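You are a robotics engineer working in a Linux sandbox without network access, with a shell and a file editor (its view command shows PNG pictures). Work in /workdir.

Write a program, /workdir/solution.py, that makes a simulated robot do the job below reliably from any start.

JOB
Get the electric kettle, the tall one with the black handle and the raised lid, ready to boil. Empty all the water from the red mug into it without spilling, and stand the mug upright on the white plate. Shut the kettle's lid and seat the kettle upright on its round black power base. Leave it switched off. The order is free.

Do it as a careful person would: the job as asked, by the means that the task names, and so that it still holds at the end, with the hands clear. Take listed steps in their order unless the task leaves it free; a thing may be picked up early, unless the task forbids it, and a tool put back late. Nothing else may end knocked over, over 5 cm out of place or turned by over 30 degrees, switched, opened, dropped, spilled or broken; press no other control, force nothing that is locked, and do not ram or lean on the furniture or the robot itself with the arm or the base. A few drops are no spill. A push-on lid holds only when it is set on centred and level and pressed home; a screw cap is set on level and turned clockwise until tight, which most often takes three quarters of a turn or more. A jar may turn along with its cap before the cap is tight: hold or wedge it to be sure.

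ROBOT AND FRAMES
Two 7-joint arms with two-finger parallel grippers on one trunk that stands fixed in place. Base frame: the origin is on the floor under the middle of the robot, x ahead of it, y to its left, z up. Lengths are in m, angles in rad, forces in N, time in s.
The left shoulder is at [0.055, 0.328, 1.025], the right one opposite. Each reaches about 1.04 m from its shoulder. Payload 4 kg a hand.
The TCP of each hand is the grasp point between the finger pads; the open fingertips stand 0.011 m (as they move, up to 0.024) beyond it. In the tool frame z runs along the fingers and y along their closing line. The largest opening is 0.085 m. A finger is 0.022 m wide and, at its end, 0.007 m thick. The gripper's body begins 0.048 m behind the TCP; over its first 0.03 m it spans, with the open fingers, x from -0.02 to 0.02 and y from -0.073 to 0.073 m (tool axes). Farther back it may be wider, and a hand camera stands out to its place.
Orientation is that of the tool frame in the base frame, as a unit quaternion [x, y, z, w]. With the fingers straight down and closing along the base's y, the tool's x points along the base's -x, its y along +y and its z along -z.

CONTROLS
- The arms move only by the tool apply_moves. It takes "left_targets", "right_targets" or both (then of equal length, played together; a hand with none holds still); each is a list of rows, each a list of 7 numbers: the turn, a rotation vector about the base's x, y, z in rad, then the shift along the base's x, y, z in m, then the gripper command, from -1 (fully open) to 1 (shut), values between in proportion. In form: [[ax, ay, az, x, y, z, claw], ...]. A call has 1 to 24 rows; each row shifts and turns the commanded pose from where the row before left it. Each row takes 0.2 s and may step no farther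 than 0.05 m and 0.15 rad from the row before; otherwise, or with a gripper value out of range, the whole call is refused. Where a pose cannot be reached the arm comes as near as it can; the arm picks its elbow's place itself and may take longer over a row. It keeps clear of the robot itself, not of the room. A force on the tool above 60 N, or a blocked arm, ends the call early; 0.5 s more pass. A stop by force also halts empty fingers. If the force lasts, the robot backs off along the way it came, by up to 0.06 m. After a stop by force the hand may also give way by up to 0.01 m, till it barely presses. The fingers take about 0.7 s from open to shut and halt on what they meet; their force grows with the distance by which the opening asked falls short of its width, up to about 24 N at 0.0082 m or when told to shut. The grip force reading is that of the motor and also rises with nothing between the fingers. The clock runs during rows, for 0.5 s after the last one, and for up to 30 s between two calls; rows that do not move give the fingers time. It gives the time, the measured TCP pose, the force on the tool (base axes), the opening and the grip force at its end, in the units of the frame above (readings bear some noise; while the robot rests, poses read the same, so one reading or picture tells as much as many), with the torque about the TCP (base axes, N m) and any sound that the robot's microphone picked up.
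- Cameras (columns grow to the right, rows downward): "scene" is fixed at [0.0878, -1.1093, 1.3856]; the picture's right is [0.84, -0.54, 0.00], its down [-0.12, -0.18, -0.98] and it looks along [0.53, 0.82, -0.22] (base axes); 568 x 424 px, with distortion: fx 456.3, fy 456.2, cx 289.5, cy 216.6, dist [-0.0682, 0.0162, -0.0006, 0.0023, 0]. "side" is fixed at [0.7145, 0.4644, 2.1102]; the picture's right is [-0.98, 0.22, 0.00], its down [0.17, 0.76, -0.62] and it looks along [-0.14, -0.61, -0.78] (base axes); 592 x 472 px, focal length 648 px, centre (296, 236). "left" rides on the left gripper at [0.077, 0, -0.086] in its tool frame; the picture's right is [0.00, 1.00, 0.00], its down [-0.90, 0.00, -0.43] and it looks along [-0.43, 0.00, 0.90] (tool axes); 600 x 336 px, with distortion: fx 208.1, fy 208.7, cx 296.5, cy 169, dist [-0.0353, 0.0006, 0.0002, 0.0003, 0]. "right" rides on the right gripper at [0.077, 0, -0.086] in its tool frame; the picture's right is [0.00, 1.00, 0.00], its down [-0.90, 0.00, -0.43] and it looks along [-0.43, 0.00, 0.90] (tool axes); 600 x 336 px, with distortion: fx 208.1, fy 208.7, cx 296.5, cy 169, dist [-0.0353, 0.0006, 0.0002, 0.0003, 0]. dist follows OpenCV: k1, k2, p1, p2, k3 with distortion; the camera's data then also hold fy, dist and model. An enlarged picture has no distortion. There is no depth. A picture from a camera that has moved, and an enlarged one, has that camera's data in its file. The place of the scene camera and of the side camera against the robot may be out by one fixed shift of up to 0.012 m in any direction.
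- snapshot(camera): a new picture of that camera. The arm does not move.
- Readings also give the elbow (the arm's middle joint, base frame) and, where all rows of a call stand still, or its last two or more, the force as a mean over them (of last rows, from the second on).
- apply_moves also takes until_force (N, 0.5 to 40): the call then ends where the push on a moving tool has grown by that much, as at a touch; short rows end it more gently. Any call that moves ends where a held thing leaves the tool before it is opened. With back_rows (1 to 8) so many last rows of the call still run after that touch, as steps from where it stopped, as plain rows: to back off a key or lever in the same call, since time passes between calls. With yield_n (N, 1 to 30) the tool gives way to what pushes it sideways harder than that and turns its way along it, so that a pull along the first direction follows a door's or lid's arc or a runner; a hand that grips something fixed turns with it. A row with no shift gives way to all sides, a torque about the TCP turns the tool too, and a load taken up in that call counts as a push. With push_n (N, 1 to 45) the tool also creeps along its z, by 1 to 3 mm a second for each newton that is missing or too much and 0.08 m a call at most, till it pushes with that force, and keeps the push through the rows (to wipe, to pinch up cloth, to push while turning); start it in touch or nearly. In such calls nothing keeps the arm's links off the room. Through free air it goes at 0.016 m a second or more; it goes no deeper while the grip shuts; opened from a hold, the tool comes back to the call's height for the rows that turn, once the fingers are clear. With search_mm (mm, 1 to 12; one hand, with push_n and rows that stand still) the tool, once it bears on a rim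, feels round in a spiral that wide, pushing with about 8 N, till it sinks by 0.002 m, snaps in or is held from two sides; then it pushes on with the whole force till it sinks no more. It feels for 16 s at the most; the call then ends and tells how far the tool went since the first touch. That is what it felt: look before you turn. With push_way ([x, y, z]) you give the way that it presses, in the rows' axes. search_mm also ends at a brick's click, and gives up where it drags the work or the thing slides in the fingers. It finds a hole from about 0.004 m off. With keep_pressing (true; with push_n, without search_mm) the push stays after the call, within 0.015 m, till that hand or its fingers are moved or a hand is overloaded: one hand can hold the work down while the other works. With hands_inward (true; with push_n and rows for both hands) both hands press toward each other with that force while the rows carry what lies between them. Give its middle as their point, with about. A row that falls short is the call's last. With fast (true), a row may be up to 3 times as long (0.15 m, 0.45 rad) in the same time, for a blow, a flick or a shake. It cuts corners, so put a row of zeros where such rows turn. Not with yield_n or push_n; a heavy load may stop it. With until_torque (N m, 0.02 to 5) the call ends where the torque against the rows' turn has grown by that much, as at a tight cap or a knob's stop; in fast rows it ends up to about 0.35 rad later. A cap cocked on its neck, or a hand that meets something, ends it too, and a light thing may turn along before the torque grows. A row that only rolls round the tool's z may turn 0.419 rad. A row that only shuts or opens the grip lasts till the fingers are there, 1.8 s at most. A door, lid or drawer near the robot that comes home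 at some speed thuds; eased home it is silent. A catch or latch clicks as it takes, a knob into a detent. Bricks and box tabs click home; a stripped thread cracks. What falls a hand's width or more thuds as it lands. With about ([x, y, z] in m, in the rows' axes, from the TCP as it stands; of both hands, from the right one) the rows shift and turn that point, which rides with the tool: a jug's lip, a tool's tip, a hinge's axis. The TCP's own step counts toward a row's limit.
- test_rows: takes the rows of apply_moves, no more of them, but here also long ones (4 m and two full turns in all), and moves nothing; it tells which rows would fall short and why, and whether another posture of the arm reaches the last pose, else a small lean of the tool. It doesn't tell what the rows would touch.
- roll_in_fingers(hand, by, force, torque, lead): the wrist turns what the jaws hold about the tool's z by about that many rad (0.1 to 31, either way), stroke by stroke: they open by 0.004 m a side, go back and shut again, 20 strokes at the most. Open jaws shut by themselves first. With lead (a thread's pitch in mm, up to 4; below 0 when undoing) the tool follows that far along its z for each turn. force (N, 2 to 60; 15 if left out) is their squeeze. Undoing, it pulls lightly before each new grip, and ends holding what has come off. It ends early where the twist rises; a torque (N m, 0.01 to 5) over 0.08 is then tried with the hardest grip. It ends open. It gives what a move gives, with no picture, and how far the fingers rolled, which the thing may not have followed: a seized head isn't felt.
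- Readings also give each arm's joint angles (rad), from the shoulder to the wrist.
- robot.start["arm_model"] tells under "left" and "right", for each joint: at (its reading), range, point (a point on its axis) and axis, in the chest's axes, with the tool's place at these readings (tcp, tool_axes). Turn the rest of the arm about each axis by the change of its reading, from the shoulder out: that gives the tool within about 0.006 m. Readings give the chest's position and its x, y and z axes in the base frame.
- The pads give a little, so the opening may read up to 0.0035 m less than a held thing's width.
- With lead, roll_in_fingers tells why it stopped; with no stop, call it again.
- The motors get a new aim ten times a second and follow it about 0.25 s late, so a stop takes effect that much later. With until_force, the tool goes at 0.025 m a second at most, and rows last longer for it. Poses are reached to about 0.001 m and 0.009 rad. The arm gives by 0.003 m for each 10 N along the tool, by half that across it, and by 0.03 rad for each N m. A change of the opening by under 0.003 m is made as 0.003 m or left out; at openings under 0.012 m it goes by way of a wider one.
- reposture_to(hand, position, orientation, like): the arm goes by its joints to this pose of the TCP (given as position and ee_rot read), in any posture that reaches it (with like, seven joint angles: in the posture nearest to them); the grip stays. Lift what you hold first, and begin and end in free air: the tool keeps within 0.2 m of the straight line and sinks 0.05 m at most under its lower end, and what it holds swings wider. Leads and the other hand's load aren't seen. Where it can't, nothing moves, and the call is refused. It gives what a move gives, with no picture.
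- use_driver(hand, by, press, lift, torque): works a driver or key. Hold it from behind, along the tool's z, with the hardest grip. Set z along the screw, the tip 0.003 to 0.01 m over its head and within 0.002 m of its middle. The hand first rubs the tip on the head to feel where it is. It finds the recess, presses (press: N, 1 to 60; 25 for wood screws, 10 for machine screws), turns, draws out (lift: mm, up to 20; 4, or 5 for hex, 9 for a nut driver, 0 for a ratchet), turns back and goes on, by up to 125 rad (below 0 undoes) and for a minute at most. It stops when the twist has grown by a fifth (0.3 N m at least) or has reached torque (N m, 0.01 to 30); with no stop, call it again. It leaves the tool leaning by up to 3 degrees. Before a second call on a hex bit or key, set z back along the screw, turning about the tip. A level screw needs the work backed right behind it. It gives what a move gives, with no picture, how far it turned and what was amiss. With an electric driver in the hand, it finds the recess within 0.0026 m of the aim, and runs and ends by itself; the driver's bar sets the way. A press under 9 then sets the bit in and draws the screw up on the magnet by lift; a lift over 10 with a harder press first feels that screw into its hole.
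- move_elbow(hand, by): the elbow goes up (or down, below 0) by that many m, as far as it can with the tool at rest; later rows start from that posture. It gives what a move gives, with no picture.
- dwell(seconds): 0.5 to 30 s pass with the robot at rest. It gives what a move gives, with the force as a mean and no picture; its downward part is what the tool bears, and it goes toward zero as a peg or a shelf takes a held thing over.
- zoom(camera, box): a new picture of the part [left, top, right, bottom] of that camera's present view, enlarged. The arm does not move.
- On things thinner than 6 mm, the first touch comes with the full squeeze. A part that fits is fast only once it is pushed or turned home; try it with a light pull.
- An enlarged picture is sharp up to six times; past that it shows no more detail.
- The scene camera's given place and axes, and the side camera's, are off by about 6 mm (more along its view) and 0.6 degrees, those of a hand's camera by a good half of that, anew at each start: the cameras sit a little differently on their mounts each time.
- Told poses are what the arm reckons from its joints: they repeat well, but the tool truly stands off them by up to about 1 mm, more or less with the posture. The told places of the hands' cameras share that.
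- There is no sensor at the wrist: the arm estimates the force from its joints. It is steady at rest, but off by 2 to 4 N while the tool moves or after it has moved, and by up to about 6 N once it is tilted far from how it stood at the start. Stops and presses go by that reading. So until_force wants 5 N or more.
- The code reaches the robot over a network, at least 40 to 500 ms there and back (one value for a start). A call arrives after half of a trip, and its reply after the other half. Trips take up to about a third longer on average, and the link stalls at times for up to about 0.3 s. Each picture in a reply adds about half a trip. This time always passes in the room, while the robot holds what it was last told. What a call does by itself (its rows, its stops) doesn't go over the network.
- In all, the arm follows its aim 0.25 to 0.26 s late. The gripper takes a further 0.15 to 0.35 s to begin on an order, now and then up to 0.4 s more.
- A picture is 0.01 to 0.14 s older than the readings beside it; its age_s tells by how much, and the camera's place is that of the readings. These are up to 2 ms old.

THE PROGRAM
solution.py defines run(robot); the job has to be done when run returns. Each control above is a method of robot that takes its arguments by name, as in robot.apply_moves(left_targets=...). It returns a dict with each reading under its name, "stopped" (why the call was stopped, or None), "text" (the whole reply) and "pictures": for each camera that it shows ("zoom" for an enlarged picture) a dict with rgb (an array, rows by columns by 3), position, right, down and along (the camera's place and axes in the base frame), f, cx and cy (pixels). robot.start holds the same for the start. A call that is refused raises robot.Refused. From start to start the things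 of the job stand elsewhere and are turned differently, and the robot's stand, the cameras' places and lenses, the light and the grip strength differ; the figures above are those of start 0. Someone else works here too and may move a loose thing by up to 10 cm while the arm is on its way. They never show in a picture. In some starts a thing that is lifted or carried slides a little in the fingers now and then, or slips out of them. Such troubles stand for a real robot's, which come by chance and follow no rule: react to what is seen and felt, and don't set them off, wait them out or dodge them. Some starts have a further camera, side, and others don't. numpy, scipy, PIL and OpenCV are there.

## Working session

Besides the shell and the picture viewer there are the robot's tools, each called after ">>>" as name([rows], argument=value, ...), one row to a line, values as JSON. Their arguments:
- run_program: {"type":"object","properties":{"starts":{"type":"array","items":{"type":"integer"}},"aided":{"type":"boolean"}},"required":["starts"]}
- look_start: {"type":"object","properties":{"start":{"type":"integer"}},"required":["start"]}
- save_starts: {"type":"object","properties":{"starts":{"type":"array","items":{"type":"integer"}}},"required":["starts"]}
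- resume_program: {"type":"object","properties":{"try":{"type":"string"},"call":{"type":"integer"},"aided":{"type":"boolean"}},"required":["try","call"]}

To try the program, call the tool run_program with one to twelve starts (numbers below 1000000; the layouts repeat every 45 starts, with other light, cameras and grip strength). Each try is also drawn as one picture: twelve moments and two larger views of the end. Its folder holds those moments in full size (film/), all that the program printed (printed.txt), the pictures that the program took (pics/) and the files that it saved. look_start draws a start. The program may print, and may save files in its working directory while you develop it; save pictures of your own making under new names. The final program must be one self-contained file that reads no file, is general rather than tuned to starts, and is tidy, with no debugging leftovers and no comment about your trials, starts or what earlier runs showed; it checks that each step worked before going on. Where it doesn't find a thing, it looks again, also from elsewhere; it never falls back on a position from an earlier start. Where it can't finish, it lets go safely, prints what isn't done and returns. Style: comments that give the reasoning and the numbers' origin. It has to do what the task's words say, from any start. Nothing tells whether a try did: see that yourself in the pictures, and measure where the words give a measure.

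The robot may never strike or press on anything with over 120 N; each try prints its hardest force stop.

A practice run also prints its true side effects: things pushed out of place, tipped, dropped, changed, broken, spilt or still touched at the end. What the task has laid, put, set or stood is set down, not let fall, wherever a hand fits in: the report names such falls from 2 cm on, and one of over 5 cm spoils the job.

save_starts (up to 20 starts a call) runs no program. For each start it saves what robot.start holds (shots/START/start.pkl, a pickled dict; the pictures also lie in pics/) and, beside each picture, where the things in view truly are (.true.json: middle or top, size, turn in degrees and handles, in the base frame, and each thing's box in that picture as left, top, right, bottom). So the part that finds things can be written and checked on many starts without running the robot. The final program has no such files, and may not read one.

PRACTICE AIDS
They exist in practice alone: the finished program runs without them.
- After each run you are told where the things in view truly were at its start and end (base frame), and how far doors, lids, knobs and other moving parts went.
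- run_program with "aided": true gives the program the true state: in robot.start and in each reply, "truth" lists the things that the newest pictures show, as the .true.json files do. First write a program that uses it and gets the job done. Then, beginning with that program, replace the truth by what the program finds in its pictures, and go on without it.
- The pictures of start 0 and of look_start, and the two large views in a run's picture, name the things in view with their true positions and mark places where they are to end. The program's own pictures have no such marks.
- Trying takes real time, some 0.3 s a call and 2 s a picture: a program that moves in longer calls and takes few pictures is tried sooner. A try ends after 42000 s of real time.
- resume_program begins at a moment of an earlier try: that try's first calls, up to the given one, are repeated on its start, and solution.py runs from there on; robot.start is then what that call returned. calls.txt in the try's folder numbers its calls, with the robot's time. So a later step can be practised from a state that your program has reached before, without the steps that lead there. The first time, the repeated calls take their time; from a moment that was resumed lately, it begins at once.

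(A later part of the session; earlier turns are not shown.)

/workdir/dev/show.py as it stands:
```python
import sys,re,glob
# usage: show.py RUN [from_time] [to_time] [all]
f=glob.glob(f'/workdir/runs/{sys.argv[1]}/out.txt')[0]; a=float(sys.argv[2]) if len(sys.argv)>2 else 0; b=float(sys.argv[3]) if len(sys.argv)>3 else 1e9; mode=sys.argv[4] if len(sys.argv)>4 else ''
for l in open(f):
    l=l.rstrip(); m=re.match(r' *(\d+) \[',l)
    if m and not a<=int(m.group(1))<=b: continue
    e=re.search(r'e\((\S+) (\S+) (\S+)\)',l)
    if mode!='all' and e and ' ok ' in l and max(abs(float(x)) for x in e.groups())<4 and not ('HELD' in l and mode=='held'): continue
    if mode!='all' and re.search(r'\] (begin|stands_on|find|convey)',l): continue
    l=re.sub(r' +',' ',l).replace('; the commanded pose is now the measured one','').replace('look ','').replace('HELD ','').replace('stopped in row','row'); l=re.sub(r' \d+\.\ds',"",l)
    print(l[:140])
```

```bash
cd /workdir; python3 dev/show.py 022_start13 318 560 | head -30;  python3 dev/show.py 022_start13 318 335 all;  python3 dev/show.py 022_start13 470 560 all | tail -12
```

```text
 332 [240/173] RETRY the plate has moved [-4. -1. -3.] 0.012
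 332 [240/173] place_mug
 349 [265/194] RETRY the plate has moved [-3. -3. -4.] 0.012
 349 [265/194] place_mug
 366 [290/215] RETRY the plate has moved [-3. -1. -3.] 0.012
 366 [290/215] place_mug
 384 [315/236] RETRY the plate has moved [-3. -3. -4.] 0.012
 384 [315/236] place_mug
 401 [340/257] RETRY the plate has moved [-3. -2. -4.] 0.012
 401 [340/257] place_mug
 418 [365/278] RETRY the plate has moved [-3. -2. -4.] 0.012
 418 [365/278] place_mug
 434 [390/299] RETRY the plate has moved [-3. -2. -4.] 0.012
 434 [390/299] place_mug
 451 [415/320] RETRY the plate has moved [-3. -2. -4.] 0.012
 451 [415/320] place_mug
 467 [440/341] RETRY the plate has moved [-4. -1. -4.] 0.012
 467 [440/341] place_mug
 483 [465/362] RETRY the plate has moved [-3. -2. -3.] 0.012
 483 [465/362] place_mug
 500 [490/383] RETRY the plate has moved [-3. -2. -3.] 0.012
 500 [490/383] place_mug
 517 [515/404] RETRY the plate has moved [-3. -2. -4.] 0.012
Not done: place mug, shut lid, seat kettle (the plate has moved).
 517 [515/404] put_back right F [-3. -2. -4.] gap 0.012
 548 [521/404] release right F [ 2. -1. -2.] gap 0.0116
 557 [528/408] > appl right hand out of reach, approached as far as the arm can: row 8 (row 8: joint 1, 6 at its end (1 is at the shoulder);
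 558 [529/408] > appl right hand out of reach, approached as far as the arm can: row 4 (row 4: joint 1, 6 at its end (1 is at the shoulder);
 558 [529/408] end
 318 [228/163] mug ok a0.80/379 e(0 -0 -1) y-92/-92 t1/1 gap0.0120 F[-0. -2. -3.] #41
 318 [231/166] plate ok a0.95/284 e(-1 0 -0) t0/0 #42
 332 [237/170] mug ok a0.72/408 e(-1 0 -0) y-170/-170 t0/0 gap0.0120 F[-4. -1. -3.] #43
 332 [240/173] plate ok a0.95/254 e(-1 0 -0) t0/0 #44
 332 [240/173] RETRY the plate has moved [-4. -1. -3.] 0.012
 332 [240/173] place_mug
 332 [240/173] convey right plate F [-4. -1. -3.] gap 0.012
Not done: place mug, shut lid, seat kettle (the plate has moved).
 512 [504/394] mug ok a0.73/411 e(-1 -0 -0) y-170/-170 t0/0 gap0.0120 F[-3. -2. -5.] #107
 512 [507/397] plate ok a0.95/252 e(-1 0 -0) t0/0 #108
 517 [512/401] mug ok a0.71/410 e(-2 -0 0) y-170/-171 t0/0 gap0.0120 F[-3. -2. -4.] #109
 517 [515/404] plate ok a0.95/248 e(-1 0 -0) t0/0 #110
 517 [515/404] RETRY the plate has moved [-3. -2. -4.] 0.012
Not done: place mug, shut lid, seat kettle (the plate has moved).
 517 [515/404] put_back right F [-3. -2. -4.] gap 0.012
 548 [521/404] release right F [ 2. -1. -2.] gap 0.0116
 549 [526/408] mug ok a0.56/384 e(-1 0 0) y-35/-35 t0/0 #111
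 557 [528/408] > appl right hand out of reach, approached as far as the arm can: row 8 (row 8: joint 1, 6 at its end (1 is at the shoulder);
 558 [529/408] > appl right hand out of reach, approached as far as the arm can: row 4 (row 4: joint 1, 6 at its end (1 is at the shoulder);
 558 [529/408] end
```

```bash
cd /workdir; for s in 5 36; do echo == $s; python3 dev/show.py 022_start$s 0 1000 held | grep -v "mug ok" | tail -32; done
```

```text
== 5
 146 [117/86] lift right F [2. 0. 1.] gap 0.0144
 173 [155/118] end pose: tilt 112 yaw -60 [ 0.043 -0.074 0.322] q [ 0.1 0.2 -0.3 1.8 -2.2 0.2 2.3]
 208 [174/130] place_mug
 228 [200/151] end pose: tilt 0 yaw -149 [-0. -0. 0.006] q [ 1.2 1.7 2. 2. -1.2 0.7 -0.3]
 228 [200/151] set_down right F [ 0. -2. -0.] gap 0.012
 238 [206/155] release right F [ 1. -2. 2.] gap 0.012
 251 [223/167] on seat [ 0.002 0. -0. ] tilt 0.2 True
 251 [223/167] shut_lid
 251 [233/177] lid True 81.9 #45
 251 [233/177] plan right cost 1.4 az -0 pitch 25
 282 [253/191] lid False 3.0 #49
 282 [253/191] plan right cost 0.2 az 30 pitch 55
 304 [275/203] > appl heard: click
 308 [281/207] lid False -0.0 #53
 308 [281/207] seat_kettle
 308 [289/215] on seat [-0.328 0.42 -0.012] tilt 0.4 False
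 308 [305/231] plan right cost 0.9 az -14 pitch 30
 350 [329/247] lift right F [ 0. -2. 2.] gap 0.026
 352 [334/251] kettle ok a0.66/1113 e(-0 -2 -0) y81/81 t9/10 gap0.0304 F[ 2. -2. -12.] #64
 358 [339/255] kettle ok a0.72/1144 e(-0 -1 0) y81/81 t20/20 gap0.0372 F[ 1. 0. -14.] #65
 363 [344/259] kettle ok a0.72/1107 e(0 -1 -0) y82/82 t20/21 gap0.0372 F[ 1. 1. -15.] #66
 368 [350/263] kettle ok a0.71/1117 e(-0 -1 -0) y82/82 t21/21 gap0.0376 F[ 2. -1. -14.] #67
 375 [355/267] > appl row 11 (right hand): the held thing left the tool
 375 [355/267] RETRY row 11 (right hand): the held thing left the tool [ 2. -0. 1.] 0.0
 375 [359/271] kettle NOT SEEN a0.18/966 e(-79 84 143) y86/-120 t21/91 gap0.0000 F[ 2. -0. 1.] #69
 399 [386/289] identify kettle NOT SEEN a0.19/1637 e(-111 -216 58) y173/-120 t2/91 #73
 421 [394/292] REFUSED reposture_to it found no way there; nothing moved
 421 [395/292] > test left hand would fall short: row 8 (row 8: joint 4 at its end (1 is at the shoulder); short by 0.019 m and 0.052 rad; n
 421 [396/292] > test left hand would fall short: row 16 (row 16: joint 4 at its end (1 is at the shoulder); short by 0.014 m and 0.087 rad;
 435 [418/308] identify kettle NOT SEEN a0.13/1610 e(-409 81 58) y-5/-120 t0/91 #77
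Not done: seat kettle (the kettle was not found).
 435 [418/308] end
== 36
 366 [361/244] seat_kettle
 368 [363/244] > appl stops so far: 5
 368 [363/244] > appl row 5 (right hand): the arm was blocked
 368 [363/244] RETRY row 5 (right hand): the arm was blocked [-2. -2. -8.] 0.0312
 368 [363/244] seat_kettle
 371 [365/244] > appl stops so far: 6
 371 [365/244] > appl row 4 (right hand): the arm was blocked
 371 [365/244] RETRY row 4 (right hand): the arm was blocked [-3. -2. -8.] 0.0312
 371 [365/244] seat_kettle
 373 [367/244] > appl stops so far: 7
 373 [367/244] > appl row 4 (right hand): the arm was blocked
 373 [367/244] RETRY row 4 (right hand): the arm was blocked [-3. -1. -8.] 0.0312
 373 [367/244] seat_kettle
 374 [369/244] > appl stops so far: 7
 374 [369/244] RETRY the arm fell short [-3. -0. -9.] 0.0312
 374 [369/244] seat_kettle
 376 [371/244] > appl stops so far: 8
 376 [371/244] > appl row 4 (right hand): the arm was blocked
 376 [371/244] RETRY row 4 (right hand): the arm was blocked [-2. 0. -9.] 0.0312
Not done: seat kettle (row 4 (right hand): the arm was blocked).
 376 [371/244] put_back right F [-2. 0. -9.] gap 0.0312
 381 [372/244] > appl stops so far: 8
 385 [373/244] > appl stops so far: 8
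 388 [374/244] > appl stops so far: 8
 391 [375/244] > appl stops so far: 8
 391 [375/244] release right F [-0. -3. -6.] gap 0.0256
 393 [376/244] > appl stops so far: 8
 393 [390/258] identify kettle NOT SEEN a0.34/572 e(115 -263 56) y179/148 t0/87 #86
 393 [390/258] kettle NOT SEEN a0.34/572 e(33 -104 120) y-30/148 t17/87 #87
 404 [392/258] > appl stops so far: 8
 406 [393/258] > appl stops so far: 8
 406 [393/258] end
```

```bash
cd /workdir && wc -l src/*.py && ls runs | tail -30
```

```text
  167 src/a_geometry.py
  228 src/b_things.py
  201 src/c_arm.py
  288 src/d_plan.py
   84 src/e_camera.py
  137 src/f_fit.py
  219 src/g_eyes.py
  274 src/h_handling.py
  123 src/i_job.py
 1721 total
018_start4
019_start0
019_start1
019_start2
019_start4
020_start2
021_start11
021_start13
021_start19
021_start23
021_start25
021_start36
021_start37
021_start39
021_start5
021_start6
021_start8
021_start9
022_start0
022_start1
022_start10
022_start13
022_start2
022_start20
022_start27
022_start30
022_start36
022_start4
022_start5
022_start7
```

```bash
cd /workdir && cat src/a_geometry.py src/b_things.py src/c_arm.py
```

```text
"""Empty the red mug into the kettle, stand it on the plate, shut the lid and seat the kettle.

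The things are found with the hand cameras, by fitting their measured shapes to the pictures.
The right hand does the work; the left one watches, and helps where it reaches better.
Every move is picked from many candidates with a model of the arm and of what stands around.
Lengths are in m and angles in rad. A pose is a 4 x 4 matrix in the base frame.
"""
from collections import namedtuple
from itertools import product

import cv2
import numpy as np
from scipy.spatial import ConvexHull
from scipy.spatial.distance import cdist
from scipy.spatial.transform import Rotation

DEG = np.pi / 180
UP = np.array([0.0, 0.0, 1.0])
COUNTER = 0.92  # height of the worktop


class Failed(Exception):
    """A step cannot be finished; the message says why."""


# ---------------------------------------------------------------- geometry

def norm(v):
    return np.sqrt(np.einsum("...i,...i", v, v))


def unit(v):
    v = np.asarray(v, float)
    return v / (norm(v)[..., None] + 1e-12)


def wrap(angle):
    return (angle + np.pi) % (2 * np.pi) - np.pi


def heading(azimuth):
    return np.stack([np.cos(azimuth), np.sin(azimuth), np.zeros_like(azimuth)], -1)


def bearing(v):
    return np.arctan2(v[..., 1], v[..., 0])


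def pose(place=(0, 0, 0), turn=(0, 0, 0)):
    """Poses from places and rotation vectors."""
    place, turn = np.broadcast_arrays(np.asarray(place, float), np.asarray(turn, float))
    out = np.zeros(place.shape[:-1] + (4, 4))
    matrices = Rotation.from_rotvec(turn.reshape(-1, 3).copy()).as_matrix()
    out[..., :3, :3] = matrices.reshape(place.shape + (3,))
    out[..., :3, 3] = place
    out[..., 3, 3] = 1
    return out


def standing(place, yaw=0.0):
    return pose(place, np.multiply.outer(yaw, UP))


def aimed(place, azimuth, pitch):
    """The tool pointing along an azimuth and pitched down, with its camera on top."""
    level = pose(turn=np.pi * unit([1, 0, 1]))
    return standing(place, azimuth) @ pose(turn=np.multiply.outer(pitch, [0, 1, 0])) @ level


def origin(frame):
    return frame[..., :3, 3]


def yaw_of(frame):
    return bearing(frame[..., :3, 0])


def tilt_of(frame):
    return np.arccos(np.clip(frame[..., 2, 2], -1, 1))


def inverse(frame):
    return np.linalg.inv(frame)


def apply(frame, points):
    """Points (n x 3) of a frame, or of each of many frames, in the base frame."""
    return points @ np.swapaxes(frame[..., :3, :3], -1, -2) + frame[..., None, :3, 3]


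def shifted(frame, by):
    return pose(by) @ frame


def backed(tool, by):
    return tool @ pose([0, 0, -by])


def turned(frame, about, turn):
    about = np.asarray(about, float)
    return pose(about, turn) @ pose(-about) @ frame


def turn_between(first, last):
    change = last[..., :3, :3] @ np.swapaxes(first[..., :3, :3], -1, -2)
    return Rotation.from_matrix(change.reshape(-1, 3, 3)).as_rotvec().reshape(change.shape[:-1])


def alike(first, last, shift, turn):
    return norm(origin(last) - origin(first)) < shift and norm(turn_between(first, last)) < turn


def line(first, last, steps):
    """Poses on the straight way from first (left out) to last, along a new last list axis."""
    first, last = np.broadcast_arrays(first, last)
    part = np.linspace(0, 1, steps + 1)[1:, None]
    out = pose(turn=turn_between(first, last)[..., None, :] * part) @ first[..., None, :, :]
    out[..., :3, 3] = origin(first)[..., None, :] + (origin(last) - origin(first))[..., None, :] * part
    return out


def route(keys, steps):
    """Straight legs through key poses, the first one included."""
    keys = np.broadcast_arrays(*keys)
    legs = [line(a, b, n) for a, b, n in zip(keys, keys[1:], steps)]
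    return np.concatenate([keys[0][..., None, :, :]] + legs, -3)


def choices(*values):
    """All combinations of the values, as one flat array for each."""
    return [grid.ravel() for grid in np.meshgrid(*values, indexing="ij")]


def circle(radius, height, count):
    return radius * heading(np.arange(count) * 2 * np.pi / count) + height * UP


def resampled(corners, step):
    """Points at even steps along a polyline."""
    run = np.r_[0, np.cumsum(norm(np.diff(corners, axis=0)))]
    at = np.linspace(0, run[-1], int(run[-1] / step) + 2)
    return np.column_stack([np.interp(at, run, column) for column in corners.T])


def spheres(centres, radius):
    centres = np.asarray(centres, float).reshape(-1, 3)
    return np.column_stack([centres, np.full(len(centres), radius)])


def placed_spheres(rows, frame):
    return np.column_stack([apply(frame, rows[:, :3]), rows[:, 3]])


def to_polyline(points, corners):
    nearest = np.inf
    for a, b in zip(corners, corners[1:]):
        along = np.clip((points - a) @ (b - a) / ((b - a) @ (b - a)), 0, 1)
        nearest = np.minimum(nearest, norm(points - a - along[..., None] * (b - a)))
    return nearest


def to_cylinder(points, radius, low, high):
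    """Signed distance to a solid cylinder round the z axis."""
    out = np.hypot(points[..., 0], points[..., 1]) - radius
    over = np.maximum(low - points[..., 2], points[..., 2] - high)
    return np.hypot(np.maximum(out, 0), np.maximum(over, 0)) + np.minimum(np.maximum(out, over), 0)


# ---------------------------------------------------------------- edges
# An edge is a row of numbers: a point, the edge's direction there, a direction that leads out across
# it, its cue, and whether it shows only as part of the thing's outline.

# What the colour does on the way out across an edge, as weights of red, green and blue.
RED, WHITE, DARK, ANY = range(4)
CUES = np.array([[-0.8, 0.4, 0.4], [0, -0.5, -0.5], [1.3, 0.3, -0.6], [0, 0, 0]])
SPACING = 0.005


def edges(points, along, outward, cue, outline):
    return np.column_stack([points, along, outward, np.full((len(points), 2), [cue, outline])])


def ring(radius, height, cue, outline=False):
    outward = circle(1, 0, int(2 * np.pi * radius / SPACING))
    return edges(radius * outward + height * UP, np.cross(UP, outward), outward, cue, outline)


def flanks(wall, eye, cue):
    """The two lines along which a round wall (rows of height and radius) turns away from the eye."""
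    z, radius = resampled(wall, SPACING).T
    slope = np.gradient(radius, z)
    half = np.arccos(np.clip((radius + slope * (eye[2] - z)) / norm(eye[:2]), -1, 1))
    seen = (half > 0.3) & (half < np.pi - 0.3)
    z, radius, slope, half = (np.tile(column[seen], 2)[:, None] for column in (z, radius, slope, half))
    outward = heading(bearing(eye) + half[:, 0] * np.repeat([1, -1], seen.sum()))
    return edges(radius * outward + z * UP, UP + slope * outward, outward, cue, True)


def tube(corners, thick, wide, eye, cue, outline):
    """The two sides of a handle in the x-z plane, whose oval section has these half axes."""
    middle = resampled(corners, SPACING)
    along = unit(np.gradient(middle, axis=0))
    across = unit(np.cross(along, eye - middle))
    scale = np.array([thick, wide, thick])
    offset = scale * unit(scale * across)
    return np.vstack([edges(middle + side * offset, along, side * across, cue, outline) for side in (1, -1)])


def placed(rows, frame):
    turn = frame[:3, :3].T
    return np.column_stack([apply(frame, rows[:, :3]), rows[:, 3:6] @ turn, rows[:, 6:9] @ turn, rows[:, 9:]])


# ---------------------------------------------------------------- the things
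# Sizes are measured on enlarged pictures. Each thing's frame lies in the middle of its foot,
# with z up and x toward its handle. REACH is the radius of a ball round its middle that holds all
# of it; AROUND is how much free worktop is counted on beside it.

class Thing:
    HANDLE = None

    def __init__(self):
        self.pose = None

    @property
    def place(self):
        return origin(self.pose)

    @property
    def middle(self):
        return self.place + self.pose[:3, 2] * self.HEIGHT / 2

    def distance(self, points):
        """Signed distance of points in the base frame to the thing."""
        return self.solid((points - self.place) @ self.pose[:3, :3])


class Vessel(Thing):
    """A thing that is carried by its handle.

    It is gripped at GRIP, from SKEW to either side of the handle's direction, with the TCP SHORT of
    the bar. The fingers go in opened to GAP and shut to WIDTH. FOOT is the radius that it stands on.
    It weighs WEIGHT (N) when it is set down, sags by about SAG in the fingers, and is lifted by RISE
    at a time, which lets it tip by no more than 10 degrees.
    """

    def sagged(self, angle):
        """Its pose in its own former frame after it has sagged about the grip."""
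        return turned(np.eye(4), self.GRIP, [0, -angle, 0])

    def bottom(self, frame):
        return origin(frame)[..., 2] - self.FOOT * np.sin(tilt_of(frame))

    def at_height(self, frame, bottom):
        return shifted(frame, (bottom - self.bottom(frame))[..., None] * UP)

    def landing(self, hanging, rest):
        """How it meets its resting place if it hangs aslant: with the foot's lowest point in place."""
        frame = standing([0, 0, 0], yaw_of(rest) - yaw_of(hanging)) @ hanging
        low = -self.FOOT * unit((inverse(rest) @ frame)[..., 2:3, :3] * [1, 1, 0])
        return shifted(frame, (apply(rest, low) - apply(frame, low))[..., 0, :])


class Mug(Vessel):
    name = "mug"
    RADIUS, HEIGHT, REACH, AROUND, FOOT = 0.039, 0.095, 0.09, 0.09, 0.037
    HANDLE = np.array([[0.041, 0, 0.073], [0.0463, 0, 0.081], [0.053, 0, 0.083], [0.0624, 0, 0.0786],
                       [0.070, 0, 0.068], [0.072, 0, 0.0575], [0.0696, 0, 0.0475], [0.0633, 0, 0.036],
                       [0.056, 0, 0.0265], [0.047, 0, 0.0204], [0.0395, 0, 0.014]])
    GRIP, SKEW, SHORT, PITCHES = np.array([0.0695, 0, 0.056]), 100 * DEG, 0.007, (25, 18, 35)
    GAP, WIDTH = 0.024, 0.013
    MARK = 0.0966, [(0.0385, WHITE)], RED
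    WEIGHT, SAG, RISE = 2, 11 * DEG, 0.015

    def carried(self, frame):
        """It is kept level, however it sags in the fingers."""
        return standing(origin(frame), yaw_of(frame))

    def solid(self, points):
        return np.minimum(to_cylinder(points, self.RADIUS, 0, self.HEIGHT), to_polyline(points, self.HANDLE) - 0.0045)

    def edges(self, eye):
        wall = np.array([[0.007, 0.0381], [0.09, 0.0399]])
        return np.vstack([ring(0.0382, 0.0966, WHITE), ring(0.0381, 0.006, RED, True), flanks(wall, eye, RED),
                          tube(self.HANDLE, 0.0046, 0.0072, eye, RED, True)])

    def hull(self):
        wall = [circle(self.RADIUS - 0.004, z, 14) for z in np.linspace(0.004, self.HEIGHT - 0.004, 5)]
        return np.vstack([spheres(wall, 0.005), spheres(resampled(self.HANDLE, 0.015), 0.007)])


class Kettle(Vessel):
    name = "kettle"
    RADIUS, HEIGHT, REACH, AROUND, FOOT = 0.0675, 0.215, 0.23, 0.12, 0.064
    WALL = np.array([[0.014, 0.067], [0.05, 0.0675], [0.10, 0.0657], [0.165, 0.0603], [0.215, 0.055]])  # z, radius
    HANDLE = np.array([[0.060, 0, 0.207], [0.092, 0, 0.2045], [0.105, 0, 0.197], [0.1124, 0, 0.182],
                       [0.115, 0, 0.073], [0.108, 0, 0.059], [0.096, 0, 0.051], [0.070, 0, 0.0454]])
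    GRIP, SKEW, SHORT, PITCHES = np.array([0.1135, 0, 0.15]), 94 * DEG, 0.003, (40, 30, 50, 20)
    GAP, WIDTH = 0.046, 0.026
    MARK = 0.215, [(0.0525, DARK), (0.058, WHITE)], DARK
    WEIGHT, SAG, RISE = 17, 8 * DEG, 0.03
    SWITCH = np.array([[0.070, 0, 0.022], [0.108, 0, 0.023]])
    SPOUT = np.array([[-0.052, 0, 0.195], [-0.062, 0, 0.211]])
    HINGE = np.array([0.0595, 0, 0.219])
    KNOB = np.array([-0.016, 0, 0.026])  # its top, from the middle of the lid
    RAISED = 82 * DEG

    def __init__(self):
        super().__init__()
        self.lid = self.RAISED

    def carried(self, frame):
        """It is left to hang as it does: levelling it would only pry the fingers apart."""
        return frame

    def lid_frame(self):
        """The middle of the lid in the kettle's frame; z is the lid's outer side."""
        return pose(self.HINGE, [0, self.lid, 0]) @ pose([-0.057, 0, 0])

    def solid(self, points):
        on_lid = apply(inverse(self.lid_frame()), points)
        dome = 0.009 * np.maximum(1 - (norm(on_lid[..., :2]) / 0.057) ** 2, 0)
        return np.minimum.reduce([
            to_cylinder(points, np.interp(points[..., 2], *self.WALL.T), 0, self.HEIGHT),
            to_polyline(points, self.HANDLE) - 0.013,
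            to_polyline(points, self.SWITCH) - 0.011,
            to_polyline(points, self.SPOUT) - 0.007,
            np.maximum(to_cylinder(on_lid, 0.057, -0.002, dome), -0.047 - on_lid[..., 0]),  # cut off at the spout
            to_cylinder(on_lid - self.KNOB, 0.012, -0.02, 0)])

    def edges(self, eye):
        lid = ring(0.057, 0, ANY)
        return np.vstack([
            ring(0.0538, self.HEIGHT, DARK), ring(0.0565, self.HEIGHT, WHITE),  # the bright rim
            ring(0.0567, 0.201, ANY), ring(0.0607, 0.165, ANY),  # the chrome band
            ring(0.0668, 0.014, ANY), flanks(self.WALL, eye, ANY), tube(self.HANDLE, 0.0098, 0.0164, eye, ANY, False),
            placed(lid[lid[:, 0] > -0.043], self.lid_frame())])

    def hull(self):
        wall = [circle(radius - 0.011, z, 12) for z, radius in self.WALL]
        rest = np.vstack([resampled(self.HANDLE, 0.03), self.SWITCH, self.SPOUT])
        return np.vstack([spheres(wall, 0.013), spheres(rest, 0.013)])


class Plate(Thing):
    name = "plate"
    RADIUS, HEIGHT, REACH, AROUND = 0.1, 0.0208, 0.1, 0.03
    FLOOR = 0.0065
    MARK = 0.0208, [(0.0997, WHITE)], WHITE

    def solid(self, points):
        return to_cylinder(points, self.RADIUS, 0, self.HEIGHT)

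    def edges(self, eye):
        return ring(0.0997, self.HEIGHT, WHITE)

    def seat(self):
        return standing(self.place + self.FLOOR * UP)


class Base(Thing):
    name = "power base"
    RADIUS, HEIGHT, REACH, AROUND = 0.078, 0.023, 0.08, 0.02
    FLOOR = 0.016
    MARK = 0.02, [(0.0774, DARK)], DARK

    def solid(self, points):
        return to_cylinder(points, self.RADIUS, 0, self.HEIGHT)

    def edges(self, eye):
        return np.vstack([ring(0.0774, 0.0226, DARK, True), ring(0.078, 0.002, DARK, True), ring(0.067, 0.0158, ANY)])

    def seat(self):
        return self.pose @ pose(self.FLOOR * UP, [0, 0, -yaw_of(self.pose)])


class Fingers(Thing):
    """The light strips on top of a hand's open pads. They show where its camera truly sits."""
    TOP, INNER, OUTER, ROOT = 0.011, 0.0442, 0.0494, -0.0261

    def __init__(self, arm):
        self.pose = arm.pose

    def solid(self, points):
        return np.ones(points.shape[:-1])

    def edges(self, eye):
        parts = []
        for side in (-1, 1):
            for across, outward in ((self.INNER, -side), (self.OUTER, side)):
                points = np.linspace([self.TOP, side * across, self.ROOT + 0.004], [self.TOP, side * across, -0.003], 24)
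                parts.append(edges(points, [UP] * 24, [[0, outward, 0]] * 24, WHITE, False))
            points = np.linspace([self.TOP, side * 0.046, self.ROOT], [self.TOP, side * 0.048, self.ROOT], 12)
            parts.append(edges(points, [[0, 1, 0]] * 12, [-UP] * 12, WHITE, False))
        return np.vstack(parts)

# ---------------------------------------------------------------- the arms

OPEN = 0.085
WRIST = 0.31  # from the TCP back to the wrist's centre


def fingertip(gap):
    """How far the fingertips stand beyond the TCP; they swing forward as they close."""
    return np.interp(gap, [0, 0.025, 0.047, 0.07, OPEN], [0.0245, 0.024, 0.021, 0.016, 0.011])


def hand_hull(gap):
    """Spheres (x, y, z, radius) in the tool frame that cover the hand, measured on side views."""
    tip, half = fingertip(gap), gap / 2
    x, y, z = choices([-0.005, 0.005], [-1, 1], [0.006, 0.018, 0.030])
    parts = [spheres(np.column_stack([x, y * (half + 0.0065), tip - z]), 0.0065)]
    x, y = choices([-0.006, 0.006], [-1, 1])
    knuckle, root = np.array([half + 0.015, tip - 0.051]), np.array([0.046 + 0.12 * gap, -0.072])
    for across, back in (knuckle, (knuckle + root) / 2, root):
        parts.append(spheres(np.column_stack([x, y * across, np.full(4, back)]), 0.013))
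    x, y = choices([-0.012, 0, 0.012], [-0.014, 0, 0.014])
    return np.vstack(parts + [
        spheres(np.column_stack([x, y, np.full(9, -0.058)]), 0.010),  # palm
        spheres([[0, 0, -0.085]], 0.030),
        spheres([[0, 0, z] for z in (-0.115, -0.15, -0.19, -0.23, -0.27)], 0.042),
        spheres([[0, 0, -WRIST]], 0.055),
        spheres([[0.079, 0, -0.095], [-0.043, 0, -0.088], [-0.043, 0, -0.108]], 0.021),  # camera, its weight
        spheres([[0.053, y, -0.152] for y in (-0.03, 0, 0.03)], 0.021)])  # the wrist's own camera housing


class Chain:
    """One arm's kinematics, for many postures at once."""

    def __init__(self, start, side):
        model = start["arm_model"][side]
        chest = pose(start["chest position"])
        chest[:3, :3] = np.transpose(start["chest axes"])
        tool = pose(model["tcp"], Rotation.from_matrix(np.transpose(model["tool_axes"])).as_rotvec())
        self.tool = chest @ tool
        self.rest = np.array(model["at"])
        # The robot drops its elbow rather than turn a joint on past 2.8 rad.
        self.low, self.high = np.clip(np.transpose(model["range"]), -2.8, 2.8)
        self.points = apply(chest, np.array(model["point"]))
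        self.axes = unit(np.array(model["axis"]) @ chest[:3, :3].T)
        self.cross = np.cross(np.eye(3), self.axes[:, None])
        self.shoulder = self.points[1]

    def forward(self, angles):
        """The tool's poses, and the joints' places and axes, for n x 7 angles."""
        count, change = len(angles), angles - self.rest
        turn, shift = np.tile(np.eye(3), (count, 1, 1)), np.zeros((count, 3))
        points, axes = np.empty((count, 7, 3)), np.empty((count, 7, 3))
        for i, cross in enumerate(self.cross):
            points[:, i], axes[:, i] = turn @ self.points[i] + shift, turn @ self.axes[i]
            angle = change[:, i, None, None]
            turn = turn @ (np.eye(3) + np.sin(angle) * cross + (1 - np.cos(angle)) * (cross @ cross))
            shift = points[:, i] - turn @ self.points[i]
        moved = np.tile(np.eye(4), (count, 1, 1))
        moved[:, :3, :3], moved[:, :3, 3] = turn, shift
        return moved @ self.tool, points, axes

    def solve(self, angles, goal, rounds):
        """Damped least squares. The spare freedom keeps the elbow up and the joints off their ends."""
        middle, half = (self.high + self.low) / 2, (self.high - self.low) / 2
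        for left in range(rounds, -1, -1):
            tool, points, axes = self.forward(angles)
            twist = np.cross(tool[:, :3, :3], goal[..., :3, :3], axis=-2).sum(-1) / 2
            error = np.hstack([origin(goal) - origin(tool), WRIST * twist])
            if not left:
                flipped = np.einsum("...ij,...ij", tool[:, :3, :3], goal[..., :3, :3]) < 1
                return angles, norm(error) + flipped
            jacobian = np.concatenate([np.cross(axes, origin(tool)[:, None] - points), WRIST * axes], 2)
            rise = np.cross(axes, points[:, 3:4] - points)[..., 2] * (np.arange(7) < 3)
            wish = (0.5 * rise - 0.4 * ((angles - middle) / half) ** 7) * (left > 2)
            error -= np.einsum("nij,ni->nj", jacobian, wish)
            weights = np.linalg.solve(np.swapaxes(jacobian, 1, 2) @ jacobian + 1e-4 * np.eye(6), error[..., None])
            step = (jacobian @ weights)[..., 0] + wish
            step *= np.minimum(1, 0.4 / (np.abs(step).max(1, keepdims=True) + 1e-9))
            angles = np.clip(angles + step, self.low, self.high)

    def seeds(self, goals):
        """Two first guesses for each goal: elbow up, the wrist bent to either side."""
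        wrists = [(1.2, 1, -1.2), (-1.2, 1, 1.2)]
        angles = np.tile([[0, 0.2, 0, 1.5, *wrist] for wrist in wrists], (len(goals), 1, 1))
        toward = bearing(origin(backed(goals, WRIST)) - self.shoulder)
        angles[..., 0] = (toward * np.sign(self.axes[0, 2]))[:, None]
        return angles.reshape(-1, 7)

    def postures(self, goal):
        """The postures for one pose, the least twisted first."""
        angles, error = self.solve(self.seeds(goal[None]), goal, 40)
        return angles[np.argsort(norm(angles) + 1000 * error)]

    def follow(self, angles, paths):
        """Postures along n paths, and each path's least distance to a joint's end (-1: not followed)."""
        postures, slack = [], np.full(len(paths), np.inf)
        for i in range(paths.shape[1]):
            before = angles
            angles, error = self.solve(angles, paths[:, i], 5 if i else 25)
            # Near a singular posture the joints race; such a path is as bad as one out of reach.
            lost = (error > 0.004) | ((np.abs(angles - before).max(1) > 0.9) & (i > 0))
            # The elbow's last 0.35 rad before it is straight add under 0.012 m of reach.
            ends = np.minimum(np.minimum(angles - self.low, self.high - angles).min(1), angles[:, 3] - 0.35)
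            slack = np.where(lost, -1, np.minimum(slack, ends))
            postures.append(angles)
        return np.stack(postures, 1), slack

    def links(self, angles):
        """Centres of spheres of 0.055 m along the upper arm's outer half and the forearm."""
        joints = self.forward(angles.reshape(-1, 7))[1]
        part = np.linspace(0, 1, 5)[:, None]
        pieces = [joints[:, None, a] + part * (joints[:, None, b] - joints[:, None, a]) for a, b in ((2, 3), (3, 5))]
        return np.concatenate(pieces, 1).reshape(angles.shape[:-1] + (10, 3))


class Arm:
    """One arm: its last readings and its elementary moves."""

    def __init__(self, robot, side):
        self.robot, self.side = robot, side
        self.chain = Chain(robot.start, side)
        self.claw = -1.0
        self.load = self.hold = None  # the thing held, and its pose in the tool frame
        self.heard = ""
        self.read(robot.start)

    def read(self, reply):
        def reading(name):
            return np.array(reply[f"{self.side}_{name}"], float)

        self.pose = pose(reading("position"), Rotation.from_quat(reading("ee_rot")).as_rotvec())
        self.angles, self.force = reading("joint angles"), reading("ft_force")
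        self.gap = float(reading("finger_gap"))
        self.heard += " ".join(row for row in reply["text"].splitlines() if row.startswith("heard"))
        if self.load:
            self.load.pose = self.pose @ self.hold
        return reply

    def hull(self):
        return np.vstack([placed_spheres(hand_hull(self.gap), self.pose), spheres(self.chain.links(self.angles), 0.055)])

    def rows(self, path, step, turn):
        """Rows of even speed from the present pose through the poses of a path."""
        keys = np.concatenate([self.pose[None], np.reshape(path, (-1, 4, 4))])
        turns = turn_between(keys[:-1], keys[1:])
        spans = np.maximum(norm(np.diff(origin(keys), axis=0)) / step, norm(turns) / turn) + 1e-6
        run = np.r_[0, np.cumsum(spans)]
        # The speed rises and falls over two rows, so that water and loads stay calm.
        speed = np.ones(int(np.ceil(run[-1])) + 2)
        speed[[0, -1]] = 0.35
        at = np.cumsum(speed) * run[-1] / speed.sum()
        leg = np.clip(np.searchsorted(run, at) - 1, 0, len(spans) - 1)
        part = ((at - run[leg]) / spans[leg])[:, None]
        poses = pose(turn=turns[leg] * part) @ keys[leg]
        poses[:, :3, 3] = origin(keys[leg]) + part * (origin(keys[leg + 1]) - origin(keys[leg]))
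        return self.steps(poses)

    def steps(self, poses):
        poses = np.concatenate([self.pose[None], poses])
        moves = np.hstack([turn_between(poses[:-1], poses[1:]), np.diff(origin(poses), axis=0)])
        return [[*map(float, move), self.claw] for move in moves]

    def play(self, rows, **options):
        """Runs rows; returns why the arm stopped early, or None."""
        for part in np.array_split(np.arange(len(rows)), -(-len(rows) // 24)):
            targets = {f"{self.side}_targets": [rows[i] for i in part]}
            reply = self.read(self.robot.apply_moves(**targets, **options))
            if reply["stopped"]:
                return reply["stopped"]
        return None

    def move(self, path, step=0.03, turn=0.1, **options):
        return self.play(self.rows(path, step, turn), **options)

    def at(self, goal):
        return alike(self.pose, goal, 0.008, 0.06)

    def set_gap(self, gap):
        self.claw = float(np.clip(1 - 2 * gap / OPEN, -1, 1))
        self.play([[0.0] * 6 + [self.claw]])

    def rest(self, seconds):
        self.read(self.robot.dwell(seconds=seconds))

    def can_follow(self, path):
        """The robot's own verdict on a path from here, since it picks its elbow itself."""
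        picked = path[np.unique(np.linspace(0, len(path) - 1, 24).round().astype(int))]
        reply = self.robot.test_rows(**{f"{self.side}_targets": self.steps(picked)})
        return "would fall short" not in reply["text"]

    def reposture(self, angles, goal=None):
        goal = self.chain.forward(angles[None])[0][0] if goal is None else goal
        try:
            self.read(self.robot.reposture_to(
                hand=self.side, position=origin(goal).tolist(), like=angles.tolist(),
                orientation=Rotation.from_matrix(goal[:3, :3]).as_quat().tolist()))
        except self.robot.Refused:
            return False
        return self.at(goal)
```

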